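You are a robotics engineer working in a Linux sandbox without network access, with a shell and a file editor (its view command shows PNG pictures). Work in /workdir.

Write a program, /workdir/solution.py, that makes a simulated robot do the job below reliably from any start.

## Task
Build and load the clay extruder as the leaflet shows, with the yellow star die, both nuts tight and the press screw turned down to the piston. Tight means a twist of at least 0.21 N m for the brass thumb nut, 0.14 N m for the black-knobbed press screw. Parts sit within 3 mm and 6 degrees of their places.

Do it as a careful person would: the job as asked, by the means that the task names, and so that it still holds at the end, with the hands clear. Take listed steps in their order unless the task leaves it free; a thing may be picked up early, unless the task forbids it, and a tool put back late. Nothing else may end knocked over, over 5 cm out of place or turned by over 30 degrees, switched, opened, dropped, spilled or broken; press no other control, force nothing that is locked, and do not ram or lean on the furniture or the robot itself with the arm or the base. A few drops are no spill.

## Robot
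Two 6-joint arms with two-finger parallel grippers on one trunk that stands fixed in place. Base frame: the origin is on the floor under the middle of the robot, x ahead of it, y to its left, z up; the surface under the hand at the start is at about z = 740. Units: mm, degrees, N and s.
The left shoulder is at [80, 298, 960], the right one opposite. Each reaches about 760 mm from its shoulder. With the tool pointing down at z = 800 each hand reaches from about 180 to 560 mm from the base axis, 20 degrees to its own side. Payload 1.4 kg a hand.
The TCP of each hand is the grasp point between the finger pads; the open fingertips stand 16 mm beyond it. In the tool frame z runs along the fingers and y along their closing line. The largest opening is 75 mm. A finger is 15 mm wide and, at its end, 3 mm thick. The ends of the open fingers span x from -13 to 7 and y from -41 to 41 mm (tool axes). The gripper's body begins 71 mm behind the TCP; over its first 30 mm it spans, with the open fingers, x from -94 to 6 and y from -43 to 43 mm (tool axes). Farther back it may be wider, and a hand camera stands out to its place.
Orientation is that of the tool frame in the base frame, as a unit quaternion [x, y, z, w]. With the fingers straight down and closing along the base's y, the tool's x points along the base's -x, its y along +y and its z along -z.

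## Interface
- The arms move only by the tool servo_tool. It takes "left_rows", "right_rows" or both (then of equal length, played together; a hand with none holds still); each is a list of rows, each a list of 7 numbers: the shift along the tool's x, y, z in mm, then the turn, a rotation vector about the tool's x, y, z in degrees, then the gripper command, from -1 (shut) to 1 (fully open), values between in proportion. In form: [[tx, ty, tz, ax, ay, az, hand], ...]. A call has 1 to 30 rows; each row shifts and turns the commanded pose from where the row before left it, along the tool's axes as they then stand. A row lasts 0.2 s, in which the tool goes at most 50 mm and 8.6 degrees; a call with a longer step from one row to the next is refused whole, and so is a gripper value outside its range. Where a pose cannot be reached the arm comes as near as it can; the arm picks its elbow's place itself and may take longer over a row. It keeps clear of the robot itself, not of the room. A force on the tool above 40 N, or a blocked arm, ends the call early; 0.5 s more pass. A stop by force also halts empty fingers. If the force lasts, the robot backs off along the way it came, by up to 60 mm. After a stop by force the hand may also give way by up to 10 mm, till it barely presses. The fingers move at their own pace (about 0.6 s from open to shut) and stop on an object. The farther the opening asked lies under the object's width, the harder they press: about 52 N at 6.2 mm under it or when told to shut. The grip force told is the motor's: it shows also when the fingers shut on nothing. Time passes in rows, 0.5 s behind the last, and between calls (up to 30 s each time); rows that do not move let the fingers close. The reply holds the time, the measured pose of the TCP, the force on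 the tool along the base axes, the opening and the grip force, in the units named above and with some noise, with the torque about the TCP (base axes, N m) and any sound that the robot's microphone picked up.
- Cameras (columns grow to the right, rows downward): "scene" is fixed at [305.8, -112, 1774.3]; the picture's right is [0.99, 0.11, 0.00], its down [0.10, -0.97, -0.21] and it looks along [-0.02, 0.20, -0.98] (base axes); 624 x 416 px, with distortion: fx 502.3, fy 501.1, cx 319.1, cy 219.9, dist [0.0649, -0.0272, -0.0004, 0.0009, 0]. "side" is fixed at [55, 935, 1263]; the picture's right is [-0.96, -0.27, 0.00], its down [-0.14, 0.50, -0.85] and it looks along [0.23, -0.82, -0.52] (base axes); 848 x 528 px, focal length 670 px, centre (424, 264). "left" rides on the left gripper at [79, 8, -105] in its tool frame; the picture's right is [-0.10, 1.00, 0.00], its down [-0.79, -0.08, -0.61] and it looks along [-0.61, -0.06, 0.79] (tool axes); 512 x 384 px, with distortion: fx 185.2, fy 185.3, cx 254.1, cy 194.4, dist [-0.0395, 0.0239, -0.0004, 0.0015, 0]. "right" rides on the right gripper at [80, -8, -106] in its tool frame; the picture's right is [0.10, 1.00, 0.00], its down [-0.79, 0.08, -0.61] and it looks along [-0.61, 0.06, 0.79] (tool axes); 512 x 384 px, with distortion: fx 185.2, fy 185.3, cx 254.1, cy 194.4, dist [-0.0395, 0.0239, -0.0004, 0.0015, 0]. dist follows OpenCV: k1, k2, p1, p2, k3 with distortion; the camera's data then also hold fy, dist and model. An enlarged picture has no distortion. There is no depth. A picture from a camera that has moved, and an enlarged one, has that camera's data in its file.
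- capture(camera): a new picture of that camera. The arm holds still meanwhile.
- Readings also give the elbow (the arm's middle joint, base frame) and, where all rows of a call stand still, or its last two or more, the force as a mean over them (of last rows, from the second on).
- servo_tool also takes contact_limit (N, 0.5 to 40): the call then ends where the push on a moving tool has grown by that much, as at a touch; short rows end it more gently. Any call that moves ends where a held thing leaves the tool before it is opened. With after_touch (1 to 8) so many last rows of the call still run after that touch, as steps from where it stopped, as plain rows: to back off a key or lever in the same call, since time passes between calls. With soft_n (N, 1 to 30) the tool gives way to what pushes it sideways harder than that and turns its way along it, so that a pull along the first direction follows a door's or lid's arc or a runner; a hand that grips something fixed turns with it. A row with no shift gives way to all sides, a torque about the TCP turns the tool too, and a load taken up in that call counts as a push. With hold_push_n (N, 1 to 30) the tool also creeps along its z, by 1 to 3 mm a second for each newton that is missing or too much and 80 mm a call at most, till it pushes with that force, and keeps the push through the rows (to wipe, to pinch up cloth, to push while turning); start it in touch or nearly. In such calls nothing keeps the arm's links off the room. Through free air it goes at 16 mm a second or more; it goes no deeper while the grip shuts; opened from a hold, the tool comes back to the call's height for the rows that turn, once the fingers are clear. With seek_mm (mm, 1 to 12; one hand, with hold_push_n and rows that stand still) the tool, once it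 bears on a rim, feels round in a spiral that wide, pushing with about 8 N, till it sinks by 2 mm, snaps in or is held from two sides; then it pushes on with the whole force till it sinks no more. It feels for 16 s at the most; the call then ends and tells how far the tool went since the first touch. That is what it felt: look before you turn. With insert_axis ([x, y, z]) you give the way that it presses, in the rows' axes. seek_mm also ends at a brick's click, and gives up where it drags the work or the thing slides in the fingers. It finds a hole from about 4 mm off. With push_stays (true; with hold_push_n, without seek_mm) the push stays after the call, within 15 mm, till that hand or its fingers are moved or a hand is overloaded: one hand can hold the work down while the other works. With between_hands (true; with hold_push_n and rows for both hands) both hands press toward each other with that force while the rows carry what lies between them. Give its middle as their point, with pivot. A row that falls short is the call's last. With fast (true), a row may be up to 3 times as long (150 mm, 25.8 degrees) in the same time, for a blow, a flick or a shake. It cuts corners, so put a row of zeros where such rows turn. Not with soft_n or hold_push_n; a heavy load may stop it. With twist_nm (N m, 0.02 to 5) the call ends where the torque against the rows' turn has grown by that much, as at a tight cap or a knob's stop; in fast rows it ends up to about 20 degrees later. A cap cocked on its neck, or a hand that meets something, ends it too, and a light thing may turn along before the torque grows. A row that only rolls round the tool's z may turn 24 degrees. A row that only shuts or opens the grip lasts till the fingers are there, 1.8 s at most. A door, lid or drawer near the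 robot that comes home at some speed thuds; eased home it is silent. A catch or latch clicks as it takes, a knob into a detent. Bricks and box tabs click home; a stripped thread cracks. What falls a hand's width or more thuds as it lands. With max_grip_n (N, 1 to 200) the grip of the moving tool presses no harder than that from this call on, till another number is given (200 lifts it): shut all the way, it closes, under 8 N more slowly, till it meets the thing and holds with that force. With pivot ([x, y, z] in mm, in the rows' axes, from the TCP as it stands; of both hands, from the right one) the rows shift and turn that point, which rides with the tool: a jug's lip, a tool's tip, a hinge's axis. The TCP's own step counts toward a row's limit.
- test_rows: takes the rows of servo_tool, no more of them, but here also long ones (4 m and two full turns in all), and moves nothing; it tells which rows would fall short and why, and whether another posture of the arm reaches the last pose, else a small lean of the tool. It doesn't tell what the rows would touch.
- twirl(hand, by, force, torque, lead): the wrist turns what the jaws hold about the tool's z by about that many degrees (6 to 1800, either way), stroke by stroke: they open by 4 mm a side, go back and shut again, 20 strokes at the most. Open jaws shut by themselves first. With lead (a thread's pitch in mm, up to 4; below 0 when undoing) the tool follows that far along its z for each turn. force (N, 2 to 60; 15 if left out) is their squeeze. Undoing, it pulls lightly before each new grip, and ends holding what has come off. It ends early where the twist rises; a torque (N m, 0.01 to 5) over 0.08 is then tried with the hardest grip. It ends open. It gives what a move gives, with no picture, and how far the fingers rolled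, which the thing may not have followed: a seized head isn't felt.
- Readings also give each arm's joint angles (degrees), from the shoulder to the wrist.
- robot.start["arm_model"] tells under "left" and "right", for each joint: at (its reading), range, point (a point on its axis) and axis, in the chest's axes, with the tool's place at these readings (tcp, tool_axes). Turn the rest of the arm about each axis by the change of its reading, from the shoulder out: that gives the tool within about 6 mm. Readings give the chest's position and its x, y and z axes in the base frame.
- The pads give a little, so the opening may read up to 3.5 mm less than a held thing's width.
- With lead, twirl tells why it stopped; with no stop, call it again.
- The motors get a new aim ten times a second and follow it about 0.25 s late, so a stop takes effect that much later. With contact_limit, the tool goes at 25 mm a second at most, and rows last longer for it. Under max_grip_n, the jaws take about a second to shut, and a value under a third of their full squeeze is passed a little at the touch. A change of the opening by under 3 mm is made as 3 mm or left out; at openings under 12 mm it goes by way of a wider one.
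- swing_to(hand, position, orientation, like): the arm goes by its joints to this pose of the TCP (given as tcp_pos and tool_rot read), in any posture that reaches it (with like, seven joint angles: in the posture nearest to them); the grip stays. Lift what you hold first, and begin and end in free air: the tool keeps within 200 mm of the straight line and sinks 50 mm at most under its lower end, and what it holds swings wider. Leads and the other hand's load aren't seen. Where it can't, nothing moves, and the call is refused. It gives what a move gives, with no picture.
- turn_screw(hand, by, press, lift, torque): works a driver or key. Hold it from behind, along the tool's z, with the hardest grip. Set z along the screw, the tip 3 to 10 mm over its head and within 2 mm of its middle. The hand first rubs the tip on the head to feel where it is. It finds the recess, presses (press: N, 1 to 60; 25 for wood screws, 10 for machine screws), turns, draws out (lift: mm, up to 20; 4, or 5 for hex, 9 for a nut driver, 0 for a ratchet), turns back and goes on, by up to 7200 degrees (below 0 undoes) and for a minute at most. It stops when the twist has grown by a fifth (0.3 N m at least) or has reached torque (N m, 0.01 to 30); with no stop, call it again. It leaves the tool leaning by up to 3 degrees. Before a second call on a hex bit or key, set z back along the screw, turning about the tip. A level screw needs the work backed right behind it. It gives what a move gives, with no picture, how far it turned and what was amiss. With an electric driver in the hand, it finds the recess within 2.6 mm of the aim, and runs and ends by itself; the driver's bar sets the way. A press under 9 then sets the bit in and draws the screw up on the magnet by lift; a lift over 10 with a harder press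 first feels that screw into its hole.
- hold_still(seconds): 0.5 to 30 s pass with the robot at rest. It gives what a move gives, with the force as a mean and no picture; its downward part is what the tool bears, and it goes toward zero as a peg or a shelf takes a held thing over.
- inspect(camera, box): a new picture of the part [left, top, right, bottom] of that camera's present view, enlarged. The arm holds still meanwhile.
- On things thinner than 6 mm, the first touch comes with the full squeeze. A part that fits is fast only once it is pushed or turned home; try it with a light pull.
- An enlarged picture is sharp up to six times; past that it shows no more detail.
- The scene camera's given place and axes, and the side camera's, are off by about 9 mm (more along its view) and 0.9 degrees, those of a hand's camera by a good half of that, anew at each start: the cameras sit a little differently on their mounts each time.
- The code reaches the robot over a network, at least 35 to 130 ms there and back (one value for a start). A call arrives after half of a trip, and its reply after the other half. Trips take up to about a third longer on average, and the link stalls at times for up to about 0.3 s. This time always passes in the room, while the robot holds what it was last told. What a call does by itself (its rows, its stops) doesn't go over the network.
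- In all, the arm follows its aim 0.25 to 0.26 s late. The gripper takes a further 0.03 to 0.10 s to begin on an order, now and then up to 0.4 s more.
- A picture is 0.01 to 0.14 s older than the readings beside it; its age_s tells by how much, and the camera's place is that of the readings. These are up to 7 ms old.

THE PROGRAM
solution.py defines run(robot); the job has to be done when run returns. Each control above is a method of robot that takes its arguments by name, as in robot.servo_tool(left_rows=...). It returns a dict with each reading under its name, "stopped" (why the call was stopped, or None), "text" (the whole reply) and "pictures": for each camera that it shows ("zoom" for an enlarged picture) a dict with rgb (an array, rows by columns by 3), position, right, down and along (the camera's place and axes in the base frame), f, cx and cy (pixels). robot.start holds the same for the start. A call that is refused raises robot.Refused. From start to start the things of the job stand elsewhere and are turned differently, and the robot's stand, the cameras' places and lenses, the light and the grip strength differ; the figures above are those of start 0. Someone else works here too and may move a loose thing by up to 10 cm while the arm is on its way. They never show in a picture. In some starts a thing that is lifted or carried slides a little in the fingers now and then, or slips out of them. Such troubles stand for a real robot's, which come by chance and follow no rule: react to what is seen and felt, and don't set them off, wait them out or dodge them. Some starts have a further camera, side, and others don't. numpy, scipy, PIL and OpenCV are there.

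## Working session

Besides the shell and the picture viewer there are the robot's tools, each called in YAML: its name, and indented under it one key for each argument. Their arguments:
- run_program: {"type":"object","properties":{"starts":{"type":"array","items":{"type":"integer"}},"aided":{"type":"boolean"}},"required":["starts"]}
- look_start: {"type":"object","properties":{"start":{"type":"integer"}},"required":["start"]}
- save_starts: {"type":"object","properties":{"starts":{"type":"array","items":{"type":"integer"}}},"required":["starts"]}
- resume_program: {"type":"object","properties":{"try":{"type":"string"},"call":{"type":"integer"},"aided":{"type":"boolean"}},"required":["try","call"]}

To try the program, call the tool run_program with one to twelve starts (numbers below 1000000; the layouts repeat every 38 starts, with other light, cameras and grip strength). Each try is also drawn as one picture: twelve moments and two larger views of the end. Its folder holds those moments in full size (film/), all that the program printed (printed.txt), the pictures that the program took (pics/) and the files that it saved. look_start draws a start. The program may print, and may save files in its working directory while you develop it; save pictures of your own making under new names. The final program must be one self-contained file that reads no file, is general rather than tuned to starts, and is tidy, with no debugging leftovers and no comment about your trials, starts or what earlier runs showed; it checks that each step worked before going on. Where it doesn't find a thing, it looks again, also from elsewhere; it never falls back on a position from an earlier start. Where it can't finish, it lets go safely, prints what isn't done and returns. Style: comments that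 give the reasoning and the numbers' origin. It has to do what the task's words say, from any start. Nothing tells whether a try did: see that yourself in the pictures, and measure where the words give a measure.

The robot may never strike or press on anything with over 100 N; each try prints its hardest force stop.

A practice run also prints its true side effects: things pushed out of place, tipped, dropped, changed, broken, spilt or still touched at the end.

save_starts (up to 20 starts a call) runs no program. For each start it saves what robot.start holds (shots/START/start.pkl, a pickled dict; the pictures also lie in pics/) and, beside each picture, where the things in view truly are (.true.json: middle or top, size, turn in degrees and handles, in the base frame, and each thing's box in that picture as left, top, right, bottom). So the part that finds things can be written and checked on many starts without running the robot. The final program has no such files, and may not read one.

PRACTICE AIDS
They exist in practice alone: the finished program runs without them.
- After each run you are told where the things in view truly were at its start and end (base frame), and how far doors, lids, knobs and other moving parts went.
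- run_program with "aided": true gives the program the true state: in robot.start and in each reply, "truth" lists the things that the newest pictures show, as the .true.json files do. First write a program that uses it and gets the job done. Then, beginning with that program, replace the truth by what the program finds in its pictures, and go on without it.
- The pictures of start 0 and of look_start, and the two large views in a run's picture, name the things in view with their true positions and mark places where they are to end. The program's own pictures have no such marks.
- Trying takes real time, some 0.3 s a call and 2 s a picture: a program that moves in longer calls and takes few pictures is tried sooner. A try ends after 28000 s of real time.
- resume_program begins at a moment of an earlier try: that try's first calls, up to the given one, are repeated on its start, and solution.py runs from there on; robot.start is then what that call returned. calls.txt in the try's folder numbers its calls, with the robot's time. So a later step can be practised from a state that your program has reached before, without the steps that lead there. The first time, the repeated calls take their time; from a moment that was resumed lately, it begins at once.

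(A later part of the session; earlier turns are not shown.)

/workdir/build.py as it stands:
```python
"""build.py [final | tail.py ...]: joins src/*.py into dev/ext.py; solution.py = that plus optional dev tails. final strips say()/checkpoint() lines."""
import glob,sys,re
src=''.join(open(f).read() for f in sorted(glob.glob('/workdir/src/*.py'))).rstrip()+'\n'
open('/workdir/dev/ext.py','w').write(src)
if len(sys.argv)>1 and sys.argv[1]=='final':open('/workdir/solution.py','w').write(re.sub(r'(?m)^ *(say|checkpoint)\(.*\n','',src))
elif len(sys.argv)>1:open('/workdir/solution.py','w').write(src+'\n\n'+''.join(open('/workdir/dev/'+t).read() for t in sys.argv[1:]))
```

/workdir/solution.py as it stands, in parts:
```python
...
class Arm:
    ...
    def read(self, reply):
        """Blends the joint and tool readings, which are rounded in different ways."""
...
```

```bash
cd /workdir && cat src/20_shapes.py src/30_vision.py
```

```text
# --------------------------------------------------------------------- shapes

class Box:
    def __init__(self, half_x, half_y, bottom, top, x=0, y=0):
        self.low = np.array([x - half_x, y - half_y, bottom], float)
        self.high = np.array([x + half_x, y + half_y, top], float)

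    def span(self, start, way):
        """How far along each ray the solid begins and ends."""
        a, b = (self.low - start) / way, (self.high - start) / way
        return np.minimum(a, b).max(1), np.maximum(a, b).min(1)

    def distance(self, points):
        d = np.maximum(self.low - points, points - self.high)
        return norm(np.maximum(d, 0)) + np.minimum(d.max(1), 0)


class Cylinder(Box):
    def __init__(self, radius, bottom, top, x=0, y=0):
        super().__init__(radius, radius, bottom, top, x, y)
        self.radius, self.axis = radius, np.array([x, y], float)

    def span(self, start, way):
        off, flat = start[:, :2] - self.axis, way[:, :2]
        a, b = (flat ** 2).sum(1), (off * flat).sum(1)
        root = np.sqrt(np.maximum(b * b - a * ((off ** 2).sum(1) - self.radius ** 2), 0))
        low, high = ((z[2] - start[:, 2]) / way[:, 2] for z in (self.low, self.high))
        return (np.maximum((-b - root) / a, np.minimum(low, high)),
                np.minimum((-b + root) / a, np.maximum(low, high)))

    def distance(self, points):
        out = np.hypot(*(points[:, :2] - self.axis).T) - self.radius
        up = np.maximum(self.low[2] - points[:, 2], points[:, 2] - self.high[2])
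        return np.hypot(np.maximum(out, 0), np.maximum(up, 0)) + np.minimum(np.maximum(out, up), 0)


class Shape:
    """Solids, which block the view and the hand, and the edges that a picture shows.

    An edge point is a row of place, direction and weight; the weight is lower
    for edges that shadows and reflections often spoil.
    """

    def __init__(self, *solids, holes=()):
        self.solids, self.holes = solids, holes
        self.fixed, self.walls, self.rims = np.zeros((0, 7)), [], []
        self.low = np.min([s.low for s in solids], 0)
        self.high = np.max([s.high for s in solids], 0)
        self.corners = np.array(np.meshgrid(*zip(self.low, self.high))).reshape(3, 8).T
        self.middle, self.reach = (self.low + self.high) / 2, norm(self.high - self.low) / 2

    def curve(self, points, ways, weight=1):
        rows = np.c_[points, ways / norm(ways)[:, None], np.full(len(points), weight)]
        self.fixed = np.vstack([self.fixed, rows])
        return self

    def line(self, a, b, weight=1):
        way = np.subtract(b, a)
        n = int(np.clip(norm(way) / 4, 3, 30))
        return self.curve(a + np.outer((np.arange(n) + .5) / n, way), np.tile(way, (n, 1)), weight)

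    def rectangle(self, half_x, half_y, z, x=0, y=0, weight=1):
        ends = [(x + half_x * i, y + half_y * j, z) for i, j in ((1, 1), (-1, 1), (-1, -1), (1, -1))]
        for k in range(4):
            self.line(ends[k], ends[k - 1], weight)
        return self

    def circle(self, radius, z, x=0, y=0, weight=1):
        a = np.linspace(0, 2 * np.pi, 48 if radius > 12 else 24, endpoint=False)
        points = np.c_[x + radius * np.cos(a), y + radius * np.sin(a), z + 0 * a]
        return self.curve(points, np.c_[-np.sin(a), np.cos(a), 0 * a], weight)

    def wall(self, radius, bottom, top, x=0, y=0, weight=1):
        """A round wall, whose two outlines depend on where it is seen from."""
        n = int(np.clip((top - bottom) / 3, 3, 20))
        self.walls.append((x, y, radius, bottom + (top - bottom) * (np.arange(n) + .5) / n, weight))
        return self

    def rim(self, points, face):
        """A closed edge of a black thing, which shows well only where it is the outline.
        Face is 1 if the flat side next to it looks up, and -1 if down."""
        ways = np.roll(points, -1, 0) - np.roll(points, 1, 0)
        self.rims.append((slice(len(self.fixed), len(self.fixed) + len(points)), face))
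        return self.curve(points, ways)

    def edges(self, eye):
        rows = [self.fixed.copy()]
        for span, face in self.rims:
            rim = rows[0][span]
            toward = eye - rim[:, :3]
            rim[:, 6] *= np.where((toward * rim[:, :3])[:, :2].sum(1) * face * toward[:, 2] < 0, 1, .1)
        for x, y, radius, heights, weight in self.walls:
            toward = np.arctan2(eye[1] - y, eye[0] - x)
            aside = np.arccos(min(radius / (np.hypot(eye[0] - x, eye[1] - y) + 1e-9), 1))
            for a in (toward + aside, toward - aside) if aside > .5 else ():
                row = [x + radius * np.cos(a), y + radius * np.sin(a), 0, 0, 0, 1, weight]
                rows.append(row + np.outer(heights, np.eye(7)[2]))
        return np.vstack(rows)

    def hides(self, points, eye):
        """Which points lie behind more than a graze of the solids."""
        length = norm(eye - points)
        way = (eye - points) / length[:, None] + 1e-9
        inside = np.zeros(len(points))
        for solid in self.solids:
            a, b = solid.span(points, way)
            a, b = np.maximum(a, 0), np.minimum(b, length)
            inside += np.maximum(b - a, 0)
            for hole in self.holes:
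                c, d = hole.span(points, way)
                inside -= np.maximum(np.minimum(d, b) - np.maximum(c, a), 0)
        return inside > 1.5

    def distance(self, points):
        return np.min([solid.distance(points) for solid in self.solids], 0)

    @cached_property
    def skin(self):
        """Points all over the outside, to test it against other things."""
        points = [self.fixed[:, :3]]
        for x, y, radius, heights, _ in self.walls:
            a, z = (g.ravel() for g in np.meshgrid(np.arange(12) * np.pi / 6, heights[::2]))
            points.append(np.c_[x + radius * np.cos(a), y + radius * np.sin(a), z])
        return np.vstack(points)


class Thing:
    """A shape at a place."""

    def __init__(self, shape, place=np.eye(4)):
        self.shape, self.place = shape, place

    @property
    def middle(self):
        return apply(self.place, self.shape.middle)

    def surround(self, margin):
        corners = self.shape.corners
        return apply(self.place, corners + margin * np.sign(corners - self.shape.middle))

    def distance(self, points):
        return self.shape.distance(apply(inv(self.place), points))


class Group:
    """Things that are fitted as one, in the frame of the first."""

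    def __init__(self, *things):
        self.members = [(thing.shape, inv(things[0].place) @ thing.place) for thing in things]
        self.middle, self.reach = things[0].shape.middle, things[0].shape.reach

    def edges(self, eye):
        rows = [(shape.edges(apply(inv(at), eye)), at) for shape, at in self.members]
        return np.vstack([np.c_[apply(at, e[:, :3]), e[:, 3:6] @ at[:3, :3].T, e[:, 6]] for e, at in rows])

    def hides(self, points, eye):
        return np.any([shape.hides(apply(inv(at), points), apply(inv(at), eye)) for shape, at in self.members], 0)


# All sizes below were measured by fitting these models to enlarged pictures.
TABLE = -12                     # the board is 12 thick
BOARD = Box(150, 380, TABLE, 0, x=-45)
BLOCK = Box(30, 30, 0, 30, x=45, y=-200)
RODS, ROD_TOP, ROD_NECK = (57, -57), 151.1, 134.3     # a rod is thinner above its neck


def stand_shape():
    posts = [Cylinder(r, z0, z1, y=y) for y in RODS for r, z0, z1 in ((8.9, 12, 42), (3.8, 42, 151))]
    s = Shape(Box(48, 85, 0, 12), *posts)
    s.rectangle(48, 85, 12).rectangle(48, 85, 0, weight=.3).rectangle(26, 26, 12, weight=.5)
    for y in RODS:
        s.circle(9, 42, y=y).wall(9, 17, 42, y=y, weight=.3)
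        s.wall(3.9, 42, 137, y=y).wall(3.9, 137, 149, y=y).circle(3.05, ROD_TOP, y=y, weight=.5)
    return s


def bench_shape():
    """The board with its wooden block, and the stand where it is at the start."""
    stand = stand_shape()
    s = Shape(BLOCK, *stand.solids)
    s.fixed, s.walls = stand.fixed, stand.walls
    s.rectangle(150, 380, 0, x=-45, weight=.7)
    return s.rectangle(30, 30, 30, 45, -200, weight=.5).circle(6.45, 30, 45, -200)


def tile_shape():
    s = Shape(Box(24.9, 24.9, .9, 11.1), Box(24.1, 24.1, 0, 12))      # its edges are rounded
    for half, z in ((24.1, 0), (24.9, .9), (24.9, 11.1), (24.1, 12)):
        s.rectangle(half, half, z, weight=.7)
    return s


def holder_shape():
    s = Shape(Box(72, 29, 0, 12), holes=(Cylinder(23.7, 8, 12), Cylinder(15, 0, 8)))
    s.rectangle(72, 29, 12).rectangle(72, 29, 0, weight=.4)
    s.circle(23.7, 12).circle(23.7, 8, weight=.4).circle(15, 8).circle(15, 0, weight=.4)
    for x in RODS:
        s.circle(4.7, 12, x).circle(4.7, 0, x)
    return s


def puck_shape(radius, height, inset, rise):
    """A cylinder whose rims are chamfered by inset and rise."""
    s = Shape(Cylinder(radius, rise, height - rise), Cylinder(radius - inset, 0, rise),
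              Cylinder(radius - inset, height - rise, height))
    for face, rim in ((0, rise), (height, height - rise)):
        s.circle(radius - inset, face, weight=.7).circle(radius, rim, weight=.7)
    return s.wall(radius, rise, height - rise)


def barrel_shape():
    s = Shape(Cylinder(27.5, 0, 60), holes=(Cylinder(20, 9, 60), Cylinder(23.7, 0, 9)))
    s.circle(27.5, 60).circle(20, 60).wall(27.5, 9, 60).circle(27.8, 8.1).circle(27.8, 2.1)
    return s.circle(27.5, 0, weight=.4).circle(23.7, 0)


def spacer_shape():
    s = Shape(Cylinder(7.8, 0, 74)).wall(7.8, 0, 74)
    return s.circle(7.8, 74).circle(4.3, 74).circle(7.8, 0).circle(4.3, 0)


def yoke_shape():
    s = Shape(Box(72, 18, 0, 10), Cylinder(12.7, 10, 15))
    s.rectangle(72, 18, 10).rectangle(72, 18, 0, weight=.4)
    s.circle(12.7, 15).circle(12.7, 10, weight=.5).circle(6.3, 15).circle(6.3, 0)
    for x in RODS:
        s.circle(4.55, 10, x).circle(4.55, 0, x)
    return s


def nut_shape():
    s = Shape(Cylinder(14.5, 5, 15), Cylinder(7.5, 0, 5)).wall(14.5, 5, 15).wall(7.5, 0, 5)
    s.circle(14.5, 15).circle(14.5, 5, weight=.6).circle(4.25, 15)
    return s.circle(7.5, 0).circle(7.5, 5).circle(4.7, 0)


def screw_shape():
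    s = Shape(Cylinder(20.5, 57.7, 72), Cylinder(5, 0, 53), Cylinder(11, 53, 57.7))
    s.wall(5.4, 2, 52).circle(3.7, 0, weight=.3).circle(9, 53.2, weight=.3).wall(22.3, 57.7, 69.5)
    a = np.arange(60) * np.pi / 30
    out, along = np.c_[np.cos(a), np.sin(a), 0 * a], np.c_[-np.sin(a), np.cos(a), 0 * a]
    for z in 3.3 + 4 * np.arange(12):       # the thread's crests
        s.curve(5.5 * out[::6] + (0, 0, z), along[::6], .7)
    for z, radius, face in ((72, 18.7, 1), (69.5, 21.7, 1), (57.7, 21.7, -1)):      # the six-lobed knob
        s.rim((radius + 1.3 * np.cos(6 * a))[:, None] * out + (0, 0, z), face)
    return s


STAND, BENCH = stand_shape(), bench_shape()
GROUND = Thing(Shape(BOARD, Box(900, 900, TABLE - 50, TABLE)))
# The leaflet is an A3 card that leans back by 30 degrees; its origin is the middle of its foot.
LEAFLET = Shape(Box(152, 210, -6, 0, x=152)).rectangle(152, 210, 0, x=152)
LEAFLET_LEAN = Ry(-60.3)
# The slab that the arms stand on, in the robot's base frame.
PLATFORM = Shape(Box(121, 435, 790, 862, x=40))


# --------------------------------------------------------------- edge fitting

Fit = namedtuple("Fit", "pose cov score count")


class View:
    """One picture and its lens."""

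    def __init__(self, picture):
        self.rgb = np.ascontiguousarray(np.asarray(picture["rgb"])[..., :3])
        self.size = np.array(self.rgb.shape[1::-1])
        self.f = float(picture["f"])
        self.centre = np.array([picture["cx"], picture["cy"]]) - .5   # pixel middles are whole here
        # The root evens out the contrast between dark and bright regions.
        self.tone = np.sqrt(cv2.GaussianBlur(self.rgb.astype(np.float32), (0, 0), .8) + 10)
        self.maps = {}

    def project(self, points):
        return points[..., :2] / np.maximum(points[..., 2:], 1) * self.f + self.centre

    def shows(self, pixels):
        inside = (pixels > 2) & (pixels < self.size - 3)
        return inside[..., 0] & inside[..., 1]

    def sample(self, image, pixels):
        flat = pixels.reshape(len(pixels), -1, 2).astype(np.float32)
        values = cv2.remap(image, flat, None, cv2.INTER_LINEAR, borderMode=cv2.BORDER_REPLICATE)
        return values.reshape(*pixels.shape[:-1], -1)

    def edge_maps(self, blur):
        """For eight directions, how clear an edge runs near each pixel (0 to 1)."""
        if blur not in self.maps:
            image = cv2.GaussianBlur(self.tone, (0, 0), blur / 2)
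            gx, gy = (cv2.Sobel(image, cv2.CV_32F, *d) / 4 for d in ((1, 0), (0, 1)))
            xx, xy, yy = (cv2.transform(g, np.ones((1, 3))) for g in (gx * gx, gx * gy, gy * gy))
            maps = []
            for a in np.arange(8) * np.pi / 4:
                excess = (xx - yy) * float(np.cos(a)) + xy * float(2 * np.sin(a))
                clear = np.maximum(excess, 0)
                clear /= clear + (xx + yy - excess) / 2 + 1 / blur
                maps.append(cv2.GaussianBlur(clear, (0, 0), blur * .7))
            self.maps[blur] = np.array(maps)
        return self.maps[blur]

    def rate(self, poses, edges, blur):
        """How well the edges meet those of the picture, for each of many poses."""
        axes = poses[:, :3, :3].transpose(0, 2, 1)
        points = edges[:, :3] @ axes + poses[:, None, :3, 3]
        pixels = self.project(points)
        ways = self.project(points + .1 * edges[:, 3:6] @ axes) - pixels
        across = np.round(np.arctan2(ways[..., 0], -ways[..., 1]) * 8 / np.pi).astype(int) % 8
        at = np.clip(np.round(pixels).astype(int), 0, self.size - 1)
        values = np.where(self.shows(pixels), self.edge_maps(blur)[across, at[..., 1], at[..., 0]], .1)
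        return values @ edges[:, 6] / edges[:, 6].sum()

    def steps(self, T, edges, reach):
        """The steps of colour across each edge point: their offsets (px), how clear
        they are, and how the point's own offset changes with a twist of T."""
        points, ways = apply(T, edges[:, :3]), edges[:, 3:6] @ T[:3, :3].T
        pixels = self.project(points)
        along = self.project(points + .1 * ways) - pixels
        along /= norm(along)[:, None] + 1e-12
        across = np.c_[-along[:, 1], along[:, 0]]
        offsets = np.arange(-reach - 1., reach + 2)
        grid = (pixels[:, None, None] + offsets[:, None, None] * across[:, None, None]
                + np.array([-1.5, 0, 1.5])[:, None] * along[:, None, None])
        colours = self.sample(self.tone, grid).mean(2)
        slope = norm(colours[:, 2:] - colours[:, :-2])
        before, here, after = slope[:, :-2], slope[:, 1:-1], slope[:, 2:]
        peak = (here >= before) & (here > after)
        between = peak * (before - after) / np.minimum(2 * (before - 2 * here + after), -1e-6)
        depth = points[:, 2:]
        pull = self.f / depth * np.c_[across, -(across * points[:, :2] / depth).sum(1)] @ T[:3, :3]
        jacobian = np.c_[pull, np.radians(np.cross(edges[:, :3], pull))]
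        return offsets[2:-2] + between, peak * here ** 2 / (here ** 2 + 1), jacobian


class Sight:
    """Pictures from one place of a camera, and the things that may stand in the way.

    Poses of shapes are in the camera's frame in visible, search and fit.
    """

    def __init__(self, views, camera, doubt, hiders):
        self.views, self.camera, self.doubt, self.hiders = views, camera, doubt, hiders

    def visible(self, shape, T, but=None):
        edges = shape.edges(inv(T)[:3, 3])
        points = apply(T, edges[:, :3])
        keep = (points[:, 2] > 20) & np.any([v.shows(v.project(points)) for v in self.views], 0)
        world = inv(self.camera)
        others = [(h.shape, world @ h.place) for h in self.hiders if h is not but]
        for other, at in [(shape, T)] + others:
            rays = points[keep] / norm(points[keep])[:, None]
            if (norm(np.cross(rays, apply(at, other.middle))) < other.reach).any():
                local = inv(at)
                keep[keep] = ~other.hides(apply(local, points[keep]), local[:3, 3])
        return edges[keep]

    def search(self, shape, guess, cov, but=None, tries=1500):
        """The merit and pose of the best of many random poses about the guess, narrowed down in rounds."""
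        view, random = self.views[0], np.random.default_rng(0)
        edges = self.visible(shape, guess, but)
        edges = random.permutation(edges[view.shows(view.project(apply(guess, edges[:, :3])))])[:140]
        if len(edges) < 8:
            return 0, guess
        root = np.linalg.cholesky(cov)
        draws = np.vstack([np.zeros(6), random.normal(size=(tries, 6))])
        for blur, scatter in ((5, .3), (3, .15), (2, .07), (2, 0)):
            merit = view.rate(guess @ twist(draws @ root.T), edges, blur) - .002 * norm(draws) ** 2
            best = draws[np.argsort(-merit)[:tries // 50]]
            draws = np.repeat(best, 25, 0)
            draws = np.vstack([best, draws + scatter * random.normal(size=draws.shape)])
        return merit.max(), guess @ twist(root @ best[0])

    def fit(self, shape, guess, cov, start=None, but=None, widths=(4, 2.5, 1.5, 1, 1)):
        """Draws the shape's edges onto the nearest steps of colour, ever more choosily.

        The score is the share of the edge points that end on a clear step.
        """
        T, prior = guess if start is None else start, np.linalg.inv(cov)
        for width in widths:
            edges = self.visible(shape, T, but)
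            shown = [edges[v.shows(v.project(apply(T, edges[:, :3])))] for v in self.views]
            weight = np.vstack(shown)[:, 6]
            if len(weight) < 8:
                return Fit(guess, cov, 0, 0)
            found = [v.steps(T, e, int(3 * width + 2)) for v, e in zip(self.views, shown) if len(e)]
            offsets, clear, jacobian = (np.vstack(part) for part in zip(*found))
            gone, step = untwist(inv(guess) @ T), np.zeros(6)
            for _ in range(4):
                miss = offsets - (jacobian @ step)[:, None]
                share = clear * np.exp(-.5 * (miss / width) ** 2)
                total = share.sum(1)
                trust = weight * total / (total + .25) / (2 * width) ** 2
                information = jacobian.T @ (jacobian * trust[:, None]) + prior
                pull = jacobian.T @ (trust * (share * miss).sum(1) / (total + 1e-9))
                step += np.linalg.solve(information, pull - prior @ (gone + step))
            T = T @ twist(step)
        return Fit(T, np.linalg.inv(information), weight @ share.max(1) / weight.sum(), weight.sum())

    def find(self, shape, guess, cov, but=None, wide=False):
        """Fits a shape in the stand's frame; cov is the doubt about the guess in its own axes.

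        Blur makes a thing look some tenths of a mm too large or small, so that part
        of its seeming distance is taken for an illusion and removed again.
        """
        guess = inv(self.camera) @ guess
        cov = cov + carried(self.doubt, inv(guess))
        ray = np.r_[shape.middle - inv(guess)[:3, 3], 0, 0, 0] * .35 / shape.reach
        loose = cov + np.outer(ray, ray)
        fits = [self.fit(shape, guess, loose, guess, but)]
        if wide:
            start = self.search(shape, guess, loose, but)[1]
            fits += [self.fit(shape, guess, loose, start, but, widths) for widths in ((4, 2.5, 1.5, 1), (1.5, 1, 1))]
        best = max(fits, key=lambda found: found.score)
        moved = cov @ np.linalg.solve(loose, untwist(inv(guess) @ best.pose))
        return best._replace(pose=self.camera @ guess @ twist(moved))

    def find_camera(self, wide=False):
        """Fits the bench, before anything is touched, and so tells where the camera truly is."""
        found = self.find(BENCH, np.eye(4), spread(.01, .001), wide=wide)
        camera = inv(found.pose) @ self.camera
        return found._replace(pose=camera, cov=carried(found.cov, inv(camera)))


def camera_place(picture):
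    """Where the robot believes the camera to be, in its base frame."""
    axes = np.array([picture["right"], picture["down"], picture["along"]], float).T
    return pose(Rotation.from_matrix(axes).as_matrix(), picture["position"])


def zoom(robot, name, points=None, margin=1.15):
    """A picture without distortion of these points (camera's frame), or of the whole view."""
    lens = robot.start["pictures"][name]
    size = np.array(np.shape(lens["rgb"])[1::-1])
    low, high = np.zeros(2), size
    if points is not None:
        pixels = points[:, :2] / np.maximum(points[:, 2:], 20) * lens["f"] + [lens["cx"], lens["cy"]]
        low, high = np.clip(pixels.min(0), 0, size), np.clip(pixels.max(0), 0, size)
        half = size / 2 * np.clip(margin * ((high - low) / size).max(), 1 / 6, 1)
        middle = np.clip((low + high) / 2, half, size - half)
        low, high = middle - half, middle + half
    box = [int(round(v)) for v in (*low, *high)]
    return View(robot.inspect(camera=name, box=box)["pictures"]["zoom"])
```

```bash
cd /workdir && cat src/70_scene.py; python3 build.py t_common.py t_run.py; python3 -c "import ast;ast.parse(open('solution.py').read())"; wc solution.py; free -m; df -h /workdir | tail -1
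```

```text
# ------------------------------------------------------------ the scene camera

def top_view(view, camera, height, low, high, step):
    """The picture redrawn on a level plane; rows run along x and columns along y."""
    x, y = np.meshgrid(np.arange(low[0], high[0], step), np.arange(low[1], high[1], step), indexing="ij")
    pixels = view.project(apply(inv(camera), np.stack([x, y, 0 * x + height], -1)))
    return view.sample(view.rgb, pixels), view.shows(pixels)


def find_bench(robot):
    """The scene camera's pose and the robot's base frame, both in the stand's frame."""
    view = zoom(robot, "scene")
    given = camera_place(robot.start["pictures"]["scene"])
    height = 740 - TABLE    # the task gives the table's height
    image, _ = top_view(view, given, height, (100, -700), (900, 700), 4)
    hue, saturation, _ = cv2.split(cv2.cvtColor(image, cv2.COLOR_RGB2HSV))
    wood = ((hue > 6) & (hue < 23) & (saturation > 45)).astype(np.uint8)
    wood = cv2.morphologyEx(wood, cv2.MORPH_OPEN, np.ones((7, 7)))
    outlines = cv2.findContours(wood, cv2.RETR_EXTERNAL, cv2.CHAIN_APPROX_SIMPLE)[0]
    if not outlines:
        raise Setback("the board is not in view")
    corners = cv2.boxPoints(cv2.minAreaRect(max(outlines, key=cv2.contourArea)))[:, ::-1] * 4 + (100, -700)
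    across = min(corners[1] - corners[0], corners[2] - corners[1], key=norm)
    fits = []
    for flip in (0, 180):
        stand = shift(*corners.mean(0), height) @ Rz(np.degrees(np.arctan2(*across[::-1])) + flip) @ shift(45)
        sight = Sight([view], inv(stand) @ given, spread(9, .9), [])    # the task's figures
        fits.append((sight.find(BENCH, np.eye(4), spread(8, 12, 5, .1, .1, 1), wide=True), stand))
    found, stand = max(fits, key=lambda pair: pair[0].score)
    if found.score < .35:
        raise Setback("the stand is not in view")
    base = inv(found.pose) @ inv(stand)
    level = shift(*base[:2, 3], -height) @ Rz(heading(base))
    middle = apply(inv(base), (0, 0, 0))
    return base @ given, shift(*-apply(level, middle)[:2]) @ level


def within(colours, ranges):
    return np.any([((colours > low) & (colours < high)).all(-1) for low, high in ranges], 0)


class Survey:
    """The bench as the scene camera shows it in enlarged tiles, joined into one top view."""

    LOW, HIGH, STEP, LEVEL = np.array([-225, -555]), np.array([320, 555]), 1.5, 8
    WOOD = (.19, -.27, 0)       # the board's colour in white light

    def __init__(self, views, camera, stand):
        self.views, self.camera, self.stand = views, camera, stand
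        drawn = [top_view(v, camera, self.LEVEL, self.LOW, self.HIGH, self.STEP) for v in views]
        whole, self.shown = drawn[0]
        self.image, glare = whole.astype(np.float32), whole.max(2) > 250
        for tile, shown in drawn[1:]:       # each tile has its own exposure
            if shown.any():
                self.image[shown] = tile[shown] * np.median((whole[shown, 1] + 1.) / (tile[shown, 1] + 1.))
                glare[shown] = tile[shown].max(1) > 250
        cells = np.indices(self.shown.shape).transpose(1, 2, 0)
        self.points = np.dstack([self.LOW + self.STEP * cells, np.full(self.shown.shape, self.LEVEL)])
        self.board = ((self.points > BOARD.low) & (self.points < BOARD.high))[..., :2].all(-1)
        # A colour is the logarithms of red over green, of blue over green and of the brightness.
        logs = np.log(self.image + 8)
        colours = np.dstack([logs[..., ::2] - logs[..., 1:2], logs.max(2)])
        self.colours = colours - np.median(colours[self.board & self.shown], 0) + self.WOOD
        self.colours[glare, 2] = 1
        self.spots = self.find_rings() + self.find_darkest()

    def mask(self, colour):
        return within(self.colours, colour) & self.shown

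    def blobs(self, mask, least):
        """The outlines of those patches of the mask that are at least so long."""
        mask = cv2.morphologyEx(mask.astype(np.uint8), cv2.MORPH_OPEN, np.ones((3, 3)))
        outlines = cv2.findContours(mask, cv2.RETR_EXTERNAL, cv2.CHAIN_APPROX_NONE)[0]
        return [self.points[o[:, 0, 1], o[:, 0, 0]] for o in sorted(outlines, key=cv2.contourArea, reverse=True)
                if min(cv2.minAreaRect(o)[1]) * self.STEP > 20 and max(cv2.minAreaRect(o)[1]) * self.STEP > least]

    def find_rings(self):
        """Places that are ringed by an outline of a part's size."""
        tone = np.sqrt(cv2.GaussianBlur(self.image, (0, 0), .7) + 10)
        gx, gy = (cv2.Sobel(tone, cv2.CV_32F, *d) / 4 for d in ((1, 0), (0, 1)))
        share = self.shown / ((gx * gx + gy * gy).sum(2) + .6)
        even, odd = (gx * gx - gy * gy).sum(2) * share, 2 * (gx * gy).sum(2) * share
        v, u = np.mgrid[-26:27, -26:27]
        angle, ringed = 2 * np.arctan2(v, u), 0
        for radius in (8, 14, 19, 25):
            ring = np.exp(-.5 * ((np.hypot(u, v) * self.STEP - radius) / 3) ** 2)
            ring /= ring.sum()
            ringed = np.maximum(ringed, cv2.filter2D(even, -1, ring * np.cos(angle))
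                                + cv2.filter2D(odd, -1, ring * np.sin(angle)))
        peaks = (ringed == cv2.dilate(ringed, np.ones((15, 15)))) & (ringed > .24) & self.shown
        return list(self.points[peaks])

    def find_darkest(self):
        """The middles of the darkest patches that are as wide as the knob's edge."""
        dark = np.where(self.mask(DULL), -self.colours[..., 2], 0).astype(np.float32)
        dark = cv2.GaussianBlur(cv2.morphologyEx(dark, cv2.MORPH_OPEN, np.ones((6, 6))), (0, 0), 4)
        dark -= .5 * cv2.GaussianBlur(dark, (0, 0), 16)
        peaks = (dark == cv2.dilate(dark, np.ones((21, 21)))) & (dark > .2) & self.mask(BLACK)
        return list(self.points[peaks][np.argsort(-dark[peaks])[:8]])

    def along_sight(self, points, height):
        eye = self.camera[:3, 3]
        return eye + (points - eye) * (eye[2] - height) / (eye[2] - points[..., 2:])

    def claim(self, thing, lowest=TABLE, margin=1):
        """Drops the spots that a known thing accounts for."""
        heights = np.arange(lowest, apply(thing.place, thing.shape.corners)[:, 2].max() + 3, 3)[:, None]
        self.spots = [s for s in self.spots if thing.distance(self.along_sight(s, heights)).min() > margin]

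    def share(self, colour, points):
        """How many of the points show that colour."""
        cells = np.round((self.along_sight(points, self.LEVEL)[:, :2] - self.LOW) / self.STEP).astype(int)
        return within(self.colours[tuple(np.clip(cells, 0, np.array(self.shown.shape) - 1).T)], colour).mean()

    def sight(self, spot, hiders=()):
        seen = apply(inv(self.camera), spot)
        view = min(self.views[1:], key=lambda v: (abs(v.project(seen) - v.size / 2) - v.size / 2).max() / v.f)
        return Sight([view], self.camera, spread(.1, .02), hiders)

    def find_part(self, kind, spots, lies, hiders, others):
        """The likeliest fit of a part that lies in one of these ways, or None."""
        fits, a = [], np.arange(24) * np.pi / 12
        disc = kind.width * np.c_[np.cos(a), np.sin(a), 0 * a] * np.tile([.15, .3, .45], 8)[:, None]
        for spot in spots:
            if self.share(kind.colour, spot + disc) > .2:
                found = locate(self.sight(spot, hiders), kind, spot, lies, self.stand)
                inside = apply(found.pose, kind.inside)
                if self.share(kind.colour, inside) > .4 and all((t.distance(inside) < 0).mean() < .1 for t in others):
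                    fits.append(found)
        return max(fits, key=evidence, default=None)

    def find_parts(self, kinds, hiders):
        """Most parts stand upright and are found at once; the rest are sought in any position."""
        parts, left, all_spots = [], sorted(kinds, key=lambda kind: -kind.shape.reach), self.spots
        for upright, anywhere, enough in ((True, False, .55), (True, True, .6), (False, False, .33)):
            for kind in [k for k in left if k is not SCREW or not upright]:
                lies = [T for T in kind.lies if lean(T) < 1 or not upright]
                spots = all_spots if anywhere else self.spots
                found = self.find_part(kind, spots, lies, hiders, hiders + parts)
                if found and found.score > enough:
                    parts.append(Part(kind, found.pose))
                    self.claim(parts[-1])
                    left.remove(kind)
        return parts

    def find_clutter(self):
        """The leaflet, the dies of other colours, and a box round each heap of cloth."""
        clutter = []
        for points in self.blobs(self.mask([((-9, -9, -9), (9, -.16, 9))]) & ~self.board, 80):
            low, high = points.min(0), points.max(0)
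            clutter.append(Thing(Shape(Box(*(high - low)[:2] / 2 + 8, TABLE, 120, *(low + high)[:2] / 2))))
        for points in self.blobs(self.mask([((-9, -9, -.5), (-.17, 0, 9)), ((-9, .09, -.5), (-.07, 9, 9))]), 35):
            clutter.append(Thing(DIE.shape, shift(*points.mean(0)[:2])))
        for points in self.blobs(self.mask([((-.2, -.2, -.1), (.2, .2, 9))]) & ~self.board, 250)[:1]:
            foot = points[points[:, 0] < points[:, 0].min() + 80]
            guess = shift(foot[:, 0].min() + 20, foot[:, 1].min() / 2 + foot[:, 1].max() / 2, TABLE) @ LEAFLET_LEAN
            sight = Sight(self.views[:1], self.camera, spread(.1, .02), [])
            cov = carried(spread(15, 20, .5, .1, .5, 6), inv(LEAFLET_LEAN))
            clutter.append(Thing(LEAFLET, sight.find(LEAFLET, guess, cov, wide=True).pose))
        return clutter

  2177  13603 108832 solution.py
               total        used        free      shared  buff/cache   available
Mem:            3984         335        3515          13         363        3649
Swap:              0           0           0
/dev/vda        252G  3.8G   78G   5% /
```

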